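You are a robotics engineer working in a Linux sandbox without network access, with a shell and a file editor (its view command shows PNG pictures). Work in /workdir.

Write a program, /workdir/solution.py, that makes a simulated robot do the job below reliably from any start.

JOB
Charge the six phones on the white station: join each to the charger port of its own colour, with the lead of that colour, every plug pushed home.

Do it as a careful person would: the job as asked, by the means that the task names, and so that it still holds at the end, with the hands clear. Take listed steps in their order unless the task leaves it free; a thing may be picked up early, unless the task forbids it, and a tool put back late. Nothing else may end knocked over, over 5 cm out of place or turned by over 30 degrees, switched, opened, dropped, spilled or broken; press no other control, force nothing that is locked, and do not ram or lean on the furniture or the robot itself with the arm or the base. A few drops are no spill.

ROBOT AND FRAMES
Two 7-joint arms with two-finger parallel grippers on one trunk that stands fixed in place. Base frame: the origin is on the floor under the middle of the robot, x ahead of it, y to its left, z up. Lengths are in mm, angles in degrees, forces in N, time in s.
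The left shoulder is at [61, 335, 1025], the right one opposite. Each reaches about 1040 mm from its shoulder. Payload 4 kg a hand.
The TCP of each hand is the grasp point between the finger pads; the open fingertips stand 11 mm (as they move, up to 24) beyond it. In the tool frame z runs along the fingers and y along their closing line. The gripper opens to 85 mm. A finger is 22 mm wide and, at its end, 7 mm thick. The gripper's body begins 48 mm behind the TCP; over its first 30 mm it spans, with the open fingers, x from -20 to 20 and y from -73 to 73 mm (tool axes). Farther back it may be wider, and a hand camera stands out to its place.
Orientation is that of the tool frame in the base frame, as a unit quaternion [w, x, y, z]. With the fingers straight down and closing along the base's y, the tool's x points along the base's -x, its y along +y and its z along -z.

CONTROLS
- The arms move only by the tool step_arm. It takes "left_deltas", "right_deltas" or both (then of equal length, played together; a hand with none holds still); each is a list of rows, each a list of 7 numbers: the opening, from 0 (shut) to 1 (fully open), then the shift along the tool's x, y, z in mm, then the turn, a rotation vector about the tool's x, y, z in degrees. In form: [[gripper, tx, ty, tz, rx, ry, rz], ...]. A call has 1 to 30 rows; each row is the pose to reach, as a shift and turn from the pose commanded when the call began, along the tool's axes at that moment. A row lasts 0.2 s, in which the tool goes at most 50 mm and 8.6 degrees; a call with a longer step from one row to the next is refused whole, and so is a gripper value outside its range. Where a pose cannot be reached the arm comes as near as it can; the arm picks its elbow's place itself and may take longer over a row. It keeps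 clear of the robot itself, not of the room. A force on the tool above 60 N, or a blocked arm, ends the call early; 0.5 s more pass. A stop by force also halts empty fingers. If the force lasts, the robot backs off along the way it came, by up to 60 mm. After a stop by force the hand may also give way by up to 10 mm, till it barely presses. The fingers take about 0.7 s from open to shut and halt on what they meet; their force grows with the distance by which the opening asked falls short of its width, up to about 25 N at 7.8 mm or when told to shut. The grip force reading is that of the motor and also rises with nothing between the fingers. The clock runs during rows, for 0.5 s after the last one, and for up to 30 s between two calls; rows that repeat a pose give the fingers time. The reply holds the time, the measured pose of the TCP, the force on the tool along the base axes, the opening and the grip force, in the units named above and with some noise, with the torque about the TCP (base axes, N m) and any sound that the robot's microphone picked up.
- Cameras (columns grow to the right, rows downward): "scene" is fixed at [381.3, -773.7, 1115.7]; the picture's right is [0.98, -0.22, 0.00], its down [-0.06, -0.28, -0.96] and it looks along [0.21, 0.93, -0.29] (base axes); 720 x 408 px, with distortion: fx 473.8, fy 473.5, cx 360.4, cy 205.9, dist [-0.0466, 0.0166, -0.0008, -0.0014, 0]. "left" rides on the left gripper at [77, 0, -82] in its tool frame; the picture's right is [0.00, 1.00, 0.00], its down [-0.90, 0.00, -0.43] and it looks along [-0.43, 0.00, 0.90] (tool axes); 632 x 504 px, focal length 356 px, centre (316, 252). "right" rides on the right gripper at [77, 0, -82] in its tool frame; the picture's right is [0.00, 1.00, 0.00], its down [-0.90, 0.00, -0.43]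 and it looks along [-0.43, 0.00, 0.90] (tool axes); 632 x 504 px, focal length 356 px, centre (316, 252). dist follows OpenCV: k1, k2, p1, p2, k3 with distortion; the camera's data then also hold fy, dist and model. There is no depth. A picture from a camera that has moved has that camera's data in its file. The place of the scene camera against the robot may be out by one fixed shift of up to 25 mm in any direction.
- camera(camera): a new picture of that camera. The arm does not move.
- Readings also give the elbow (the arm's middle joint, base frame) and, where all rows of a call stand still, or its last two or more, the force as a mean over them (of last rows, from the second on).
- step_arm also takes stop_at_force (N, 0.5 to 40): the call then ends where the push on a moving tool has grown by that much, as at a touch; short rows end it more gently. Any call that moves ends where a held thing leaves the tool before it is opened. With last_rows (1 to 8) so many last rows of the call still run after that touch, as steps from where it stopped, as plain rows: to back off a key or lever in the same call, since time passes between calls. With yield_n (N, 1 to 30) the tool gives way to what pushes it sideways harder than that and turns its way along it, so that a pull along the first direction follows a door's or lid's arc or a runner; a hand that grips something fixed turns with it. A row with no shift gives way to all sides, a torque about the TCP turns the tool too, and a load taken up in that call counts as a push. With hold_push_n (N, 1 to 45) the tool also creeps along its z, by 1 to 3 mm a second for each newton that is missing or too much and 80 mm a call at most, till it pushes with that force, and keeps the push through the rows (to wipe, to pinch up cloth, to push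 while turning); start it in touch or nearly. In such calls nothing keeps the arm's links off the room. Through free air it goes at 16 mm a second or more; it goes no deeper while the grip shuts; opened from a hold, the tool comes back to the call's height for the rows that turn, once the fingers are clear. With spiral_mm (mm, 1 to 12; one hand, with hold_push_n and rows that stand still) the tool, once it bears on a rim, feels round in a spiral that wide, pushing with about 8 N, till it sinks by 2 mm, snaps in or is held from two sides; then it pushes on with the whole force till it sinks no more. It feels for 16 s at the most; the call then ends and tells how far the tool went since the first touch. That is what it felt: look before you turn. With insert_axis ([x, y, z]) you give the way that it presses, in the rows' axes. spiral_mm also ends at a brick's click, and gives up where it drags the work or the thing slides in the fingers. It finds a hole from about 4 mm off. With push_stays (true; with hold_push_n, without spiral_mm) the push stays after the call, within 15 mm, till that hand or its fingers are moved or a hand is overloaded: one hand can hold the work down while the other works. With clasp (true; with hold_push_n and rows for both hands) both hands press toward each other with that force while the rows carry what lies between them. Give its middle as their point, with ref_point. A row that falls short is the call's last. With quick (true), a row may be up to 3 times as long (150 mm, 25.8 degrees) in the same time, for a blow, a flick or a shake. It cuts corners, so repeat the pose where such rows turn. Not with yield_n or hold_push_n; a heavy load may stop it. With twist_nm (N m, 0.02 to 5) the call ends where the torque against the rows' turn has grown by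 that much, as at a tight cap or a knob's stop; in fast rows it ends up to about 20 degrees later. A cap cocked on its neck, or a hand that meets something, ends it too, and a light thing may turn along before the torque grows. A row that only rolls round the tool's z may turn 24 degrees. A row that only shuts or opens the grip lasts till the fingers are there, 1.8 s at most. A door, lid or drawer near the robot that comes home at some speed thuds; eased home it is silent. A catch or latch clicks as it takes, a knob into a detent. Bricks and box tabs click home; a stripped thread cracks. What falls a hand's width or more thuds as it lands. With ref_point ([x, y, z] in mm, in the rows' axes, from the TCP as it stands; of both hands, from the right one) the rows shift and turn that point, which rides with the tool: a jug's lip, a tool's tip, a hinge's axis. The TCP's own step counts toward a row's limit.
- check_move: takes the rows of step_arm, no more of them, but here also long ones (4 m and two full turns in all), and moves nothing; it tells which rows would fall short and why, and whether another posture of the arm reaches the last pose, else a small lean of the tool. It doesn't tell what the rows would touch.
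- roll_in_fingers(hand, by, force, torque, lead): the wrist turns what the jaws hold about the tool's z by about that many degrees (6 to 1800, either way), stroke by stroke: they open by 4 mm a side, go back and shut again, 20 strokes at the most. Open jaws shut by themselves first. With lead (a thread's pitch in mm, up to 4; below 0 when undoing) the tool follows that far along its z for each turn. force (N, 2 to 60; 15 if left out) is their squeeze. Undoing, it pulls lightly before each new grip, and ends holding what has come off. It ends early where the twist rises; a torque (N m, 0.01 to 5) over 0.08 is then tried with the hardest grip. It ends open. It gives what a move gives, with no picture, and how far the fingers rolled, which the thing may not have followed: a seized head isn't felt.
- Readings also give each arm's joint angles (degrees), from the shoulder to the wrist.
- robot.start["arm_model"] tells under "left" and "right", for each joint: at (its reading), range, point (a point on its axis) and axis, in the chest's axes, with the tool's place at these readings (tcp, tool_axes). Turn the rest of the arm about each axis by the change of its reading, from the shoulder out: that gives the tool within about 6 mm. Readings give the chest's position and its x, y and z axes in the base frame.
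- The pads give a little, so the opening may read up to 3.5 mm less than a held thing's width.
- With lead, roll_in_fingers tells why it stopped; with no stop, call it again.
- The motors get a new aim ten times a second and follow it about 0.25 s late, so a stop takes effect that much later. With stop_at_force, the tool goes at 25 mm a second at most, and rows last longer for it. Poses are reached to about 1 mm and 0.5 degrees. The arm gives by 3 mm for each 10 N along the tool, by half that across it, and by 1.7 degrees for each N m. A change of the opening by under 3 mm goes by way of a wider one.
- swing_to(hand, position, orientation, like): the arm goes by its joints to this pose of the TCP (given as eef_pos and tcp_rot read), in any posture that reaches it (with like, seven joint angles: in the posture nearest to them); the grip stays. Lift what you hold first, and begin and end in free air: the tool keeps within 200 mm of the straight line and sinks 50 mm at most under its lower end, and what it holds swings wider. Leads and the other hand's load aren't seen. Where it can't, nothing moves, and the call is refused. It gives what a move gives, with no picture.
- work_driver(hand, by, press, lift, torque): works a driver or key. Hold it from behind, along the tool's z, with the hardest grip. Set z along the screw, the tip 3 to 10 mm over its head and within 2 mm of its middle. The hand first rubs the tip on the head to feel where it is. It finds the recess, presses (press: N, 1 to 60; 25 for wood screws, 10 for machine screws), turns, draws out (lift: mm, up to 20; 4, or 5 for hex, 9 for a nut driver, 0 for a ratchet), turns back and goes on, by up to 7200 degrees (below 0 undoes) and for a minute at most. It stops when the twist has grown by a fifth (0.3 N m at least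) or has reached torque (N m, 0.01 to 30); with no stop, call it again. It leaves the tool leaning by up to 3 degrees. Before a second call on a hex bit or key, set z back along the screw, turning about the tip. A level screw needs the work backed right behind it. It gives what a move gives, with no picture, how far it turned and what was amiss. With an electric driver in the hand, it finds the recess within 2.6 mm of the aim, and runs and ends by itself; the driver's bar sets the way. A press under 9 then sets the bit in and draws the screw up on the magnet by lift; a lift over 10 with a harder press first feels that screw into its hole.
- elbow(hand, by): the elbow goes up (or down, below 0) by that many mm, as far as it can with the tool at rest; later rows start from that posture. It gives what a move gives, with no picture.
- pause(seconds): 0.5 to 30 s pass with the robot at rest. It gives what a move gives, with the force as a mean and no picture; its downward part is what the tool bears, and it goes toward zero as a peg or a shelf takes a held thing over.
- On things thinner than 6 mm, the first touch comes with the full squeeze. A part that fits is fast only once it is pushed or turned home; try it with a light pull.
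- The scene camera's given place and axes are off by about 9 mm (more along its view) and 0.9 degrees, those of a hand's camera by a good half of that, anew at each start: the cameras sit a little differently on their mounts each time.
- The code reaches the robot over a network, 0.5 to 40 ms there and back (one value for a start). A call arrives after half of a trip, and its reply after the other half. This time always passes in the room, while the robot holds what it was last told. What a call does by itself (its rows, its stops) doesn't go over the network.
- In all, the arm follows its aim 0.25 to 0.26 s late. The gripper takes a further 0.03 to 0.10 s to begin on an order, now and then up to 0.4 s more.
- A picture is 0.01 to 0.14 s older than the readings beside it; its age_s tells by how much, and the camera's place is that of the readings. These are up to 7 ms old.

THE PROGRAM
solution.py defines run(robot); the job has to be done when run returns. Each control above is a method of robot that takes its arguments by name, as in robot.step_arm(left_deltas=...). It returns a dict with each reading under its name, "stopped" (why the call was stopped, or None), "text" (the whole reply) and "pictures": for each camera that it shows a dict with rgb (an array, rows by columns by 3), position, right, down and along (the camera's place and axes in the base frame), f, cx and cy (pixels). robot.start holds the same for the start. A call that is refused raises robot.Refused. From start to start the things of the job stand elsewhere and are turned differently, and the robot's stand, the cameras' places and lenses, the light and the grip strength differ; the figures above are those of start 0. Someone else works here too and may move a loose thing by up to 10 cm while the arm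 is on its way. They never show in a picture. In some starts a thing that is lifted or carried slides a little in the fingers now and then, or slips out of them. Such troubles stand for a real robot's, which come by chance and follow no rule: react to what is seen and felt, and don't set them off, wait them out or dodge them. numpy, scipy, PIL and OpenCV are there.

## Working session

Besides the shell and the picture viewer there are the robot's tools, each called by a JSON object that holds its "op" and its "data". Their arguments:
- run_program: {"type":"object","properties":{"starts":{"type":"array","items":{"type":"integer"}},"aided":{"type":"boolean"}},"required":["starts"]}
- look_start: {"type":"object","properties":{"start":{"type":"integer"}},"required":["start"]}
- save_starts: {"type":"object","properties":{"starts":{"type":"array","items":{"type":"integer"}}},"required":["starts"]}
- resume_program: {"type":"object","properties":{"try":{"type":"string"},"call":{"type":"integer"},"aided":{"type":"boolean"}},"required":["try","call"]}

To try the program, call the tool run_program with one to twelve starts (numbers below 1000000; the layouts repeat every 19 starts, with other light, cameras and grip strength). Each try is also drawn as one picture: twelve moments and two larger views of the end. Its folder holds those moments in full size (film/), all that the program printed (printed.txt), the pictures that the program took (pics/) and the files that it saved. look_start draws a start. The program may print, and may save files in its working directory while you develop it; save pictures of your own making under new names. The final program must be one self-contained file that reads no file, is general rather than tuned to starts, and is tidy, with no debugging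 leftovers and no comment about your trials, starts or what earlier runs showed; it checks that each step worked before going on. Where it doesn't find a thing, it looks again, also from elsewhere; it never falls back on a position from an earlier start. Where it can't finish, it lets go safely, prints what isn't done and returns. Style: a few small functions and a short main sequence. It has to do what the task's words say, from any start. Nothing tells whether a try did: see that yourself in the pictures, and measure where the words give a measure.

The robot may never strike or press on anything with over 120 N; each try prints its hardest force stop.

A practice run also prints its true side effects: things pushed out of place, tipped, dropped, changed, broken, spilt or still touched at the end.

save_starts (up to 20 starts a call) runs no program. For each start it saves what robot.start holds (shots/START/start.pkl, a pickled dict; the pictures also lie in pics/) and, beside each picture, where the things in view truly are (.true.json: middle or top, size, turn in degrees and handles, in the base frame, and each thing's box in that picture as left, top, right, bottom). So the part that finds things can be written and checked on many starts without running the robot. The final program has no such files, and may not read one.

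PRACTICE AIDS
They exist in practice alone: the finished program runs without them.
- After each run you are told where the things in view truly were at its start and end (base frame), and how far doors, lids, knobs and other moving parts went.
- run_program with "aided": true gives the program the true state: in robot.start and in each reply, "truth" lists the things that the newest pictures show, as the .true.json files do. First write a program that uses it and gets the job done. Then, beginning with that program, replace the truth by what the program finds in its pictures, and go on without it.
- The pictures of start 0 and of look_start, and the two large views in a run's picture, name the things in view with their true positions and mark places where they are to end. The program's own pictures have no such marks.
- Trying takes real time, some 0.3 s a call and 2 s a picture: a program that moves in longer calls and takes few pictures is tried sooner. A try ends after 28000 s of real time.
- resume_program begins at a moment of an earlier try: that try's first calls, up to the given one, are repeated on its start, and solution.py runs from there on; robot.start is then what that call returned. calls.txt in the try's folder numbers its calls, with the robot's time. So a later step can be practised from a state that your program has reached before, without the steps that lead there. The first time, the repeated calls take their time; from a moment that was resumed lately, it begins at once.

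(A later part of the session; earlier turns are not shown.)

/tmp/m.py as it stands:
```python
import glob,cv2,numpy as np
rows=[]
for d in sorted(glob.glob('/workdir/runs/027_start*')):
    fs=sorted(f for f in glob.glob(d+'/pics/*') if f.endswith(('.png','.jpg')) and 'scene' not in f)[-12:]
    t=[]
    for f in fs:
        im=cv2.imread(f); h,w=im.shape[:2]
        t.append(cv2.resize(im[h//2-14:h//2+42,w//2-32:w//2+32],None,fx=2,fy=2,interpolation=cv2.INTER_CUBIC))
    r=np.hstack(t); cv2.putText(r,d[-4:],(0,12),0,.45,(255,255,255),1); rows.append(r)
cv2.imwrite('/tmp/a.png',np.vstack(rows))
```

```bash
cd /workdir; sed -i 's/027_start/028_start/' /tmp/m.py; python3 /tmp/m.py; cat runs/02[78]_start*/printed.txt | sed 's/^The [a-z]* [a-z]* plug: //' | sort | uniq -c; grep -l slipped runs/02[78]_start*/printed.txt | wc -l; cat dev/p1_vision.py dev/p2_arm.py dev/p3_task.py | grep -v '# debug$' | cmp - solution.py && echo "final file unchanged"
```

```text
     19 All twelve plugs are pushed home.
      2 it can't be plugged in from how it lay.
      1 it didn't snap home.
      5 it slipped out of the fingers.
      4 the fingers missed it.
4
final file unchanged
```

View /tmp/a.png

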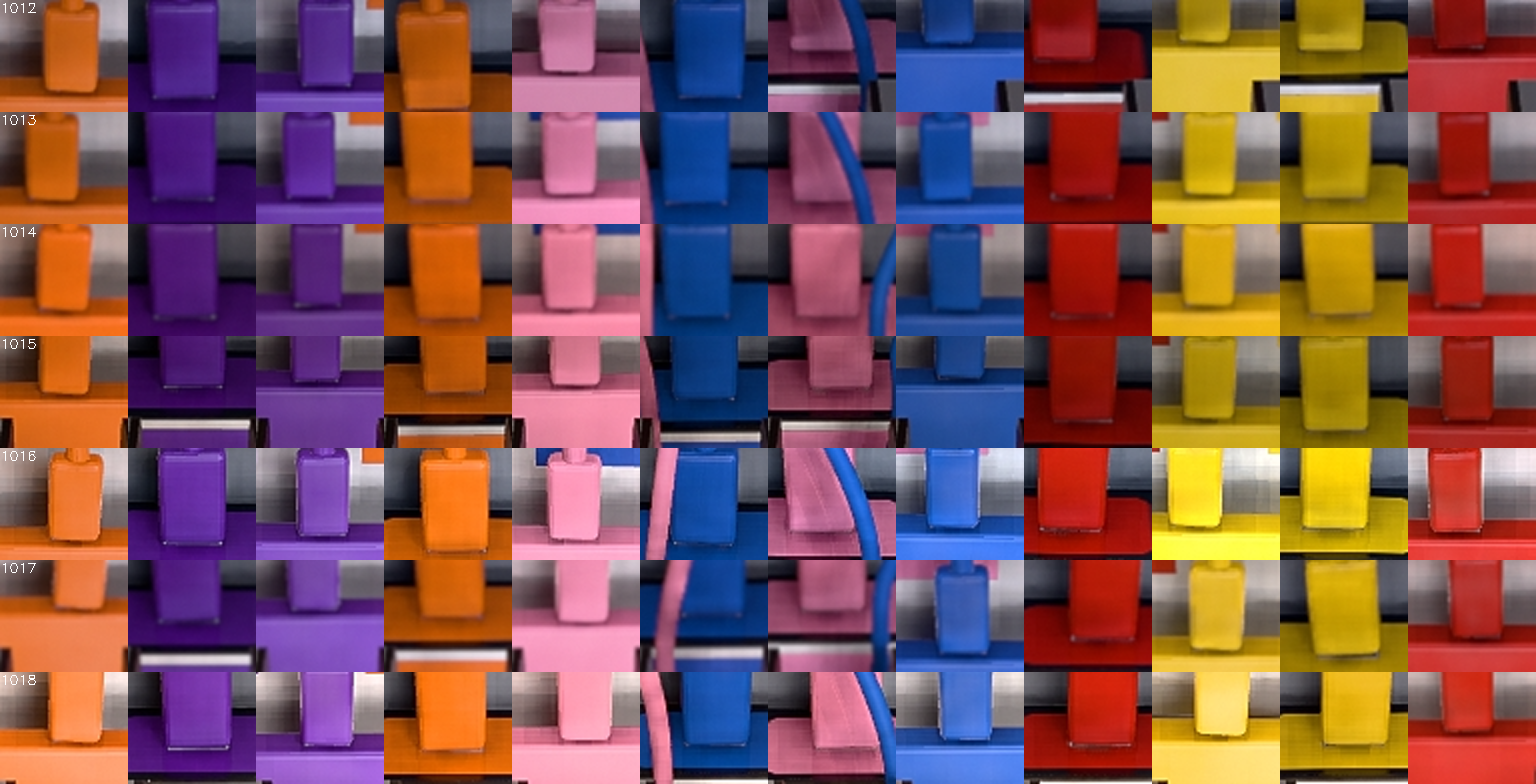

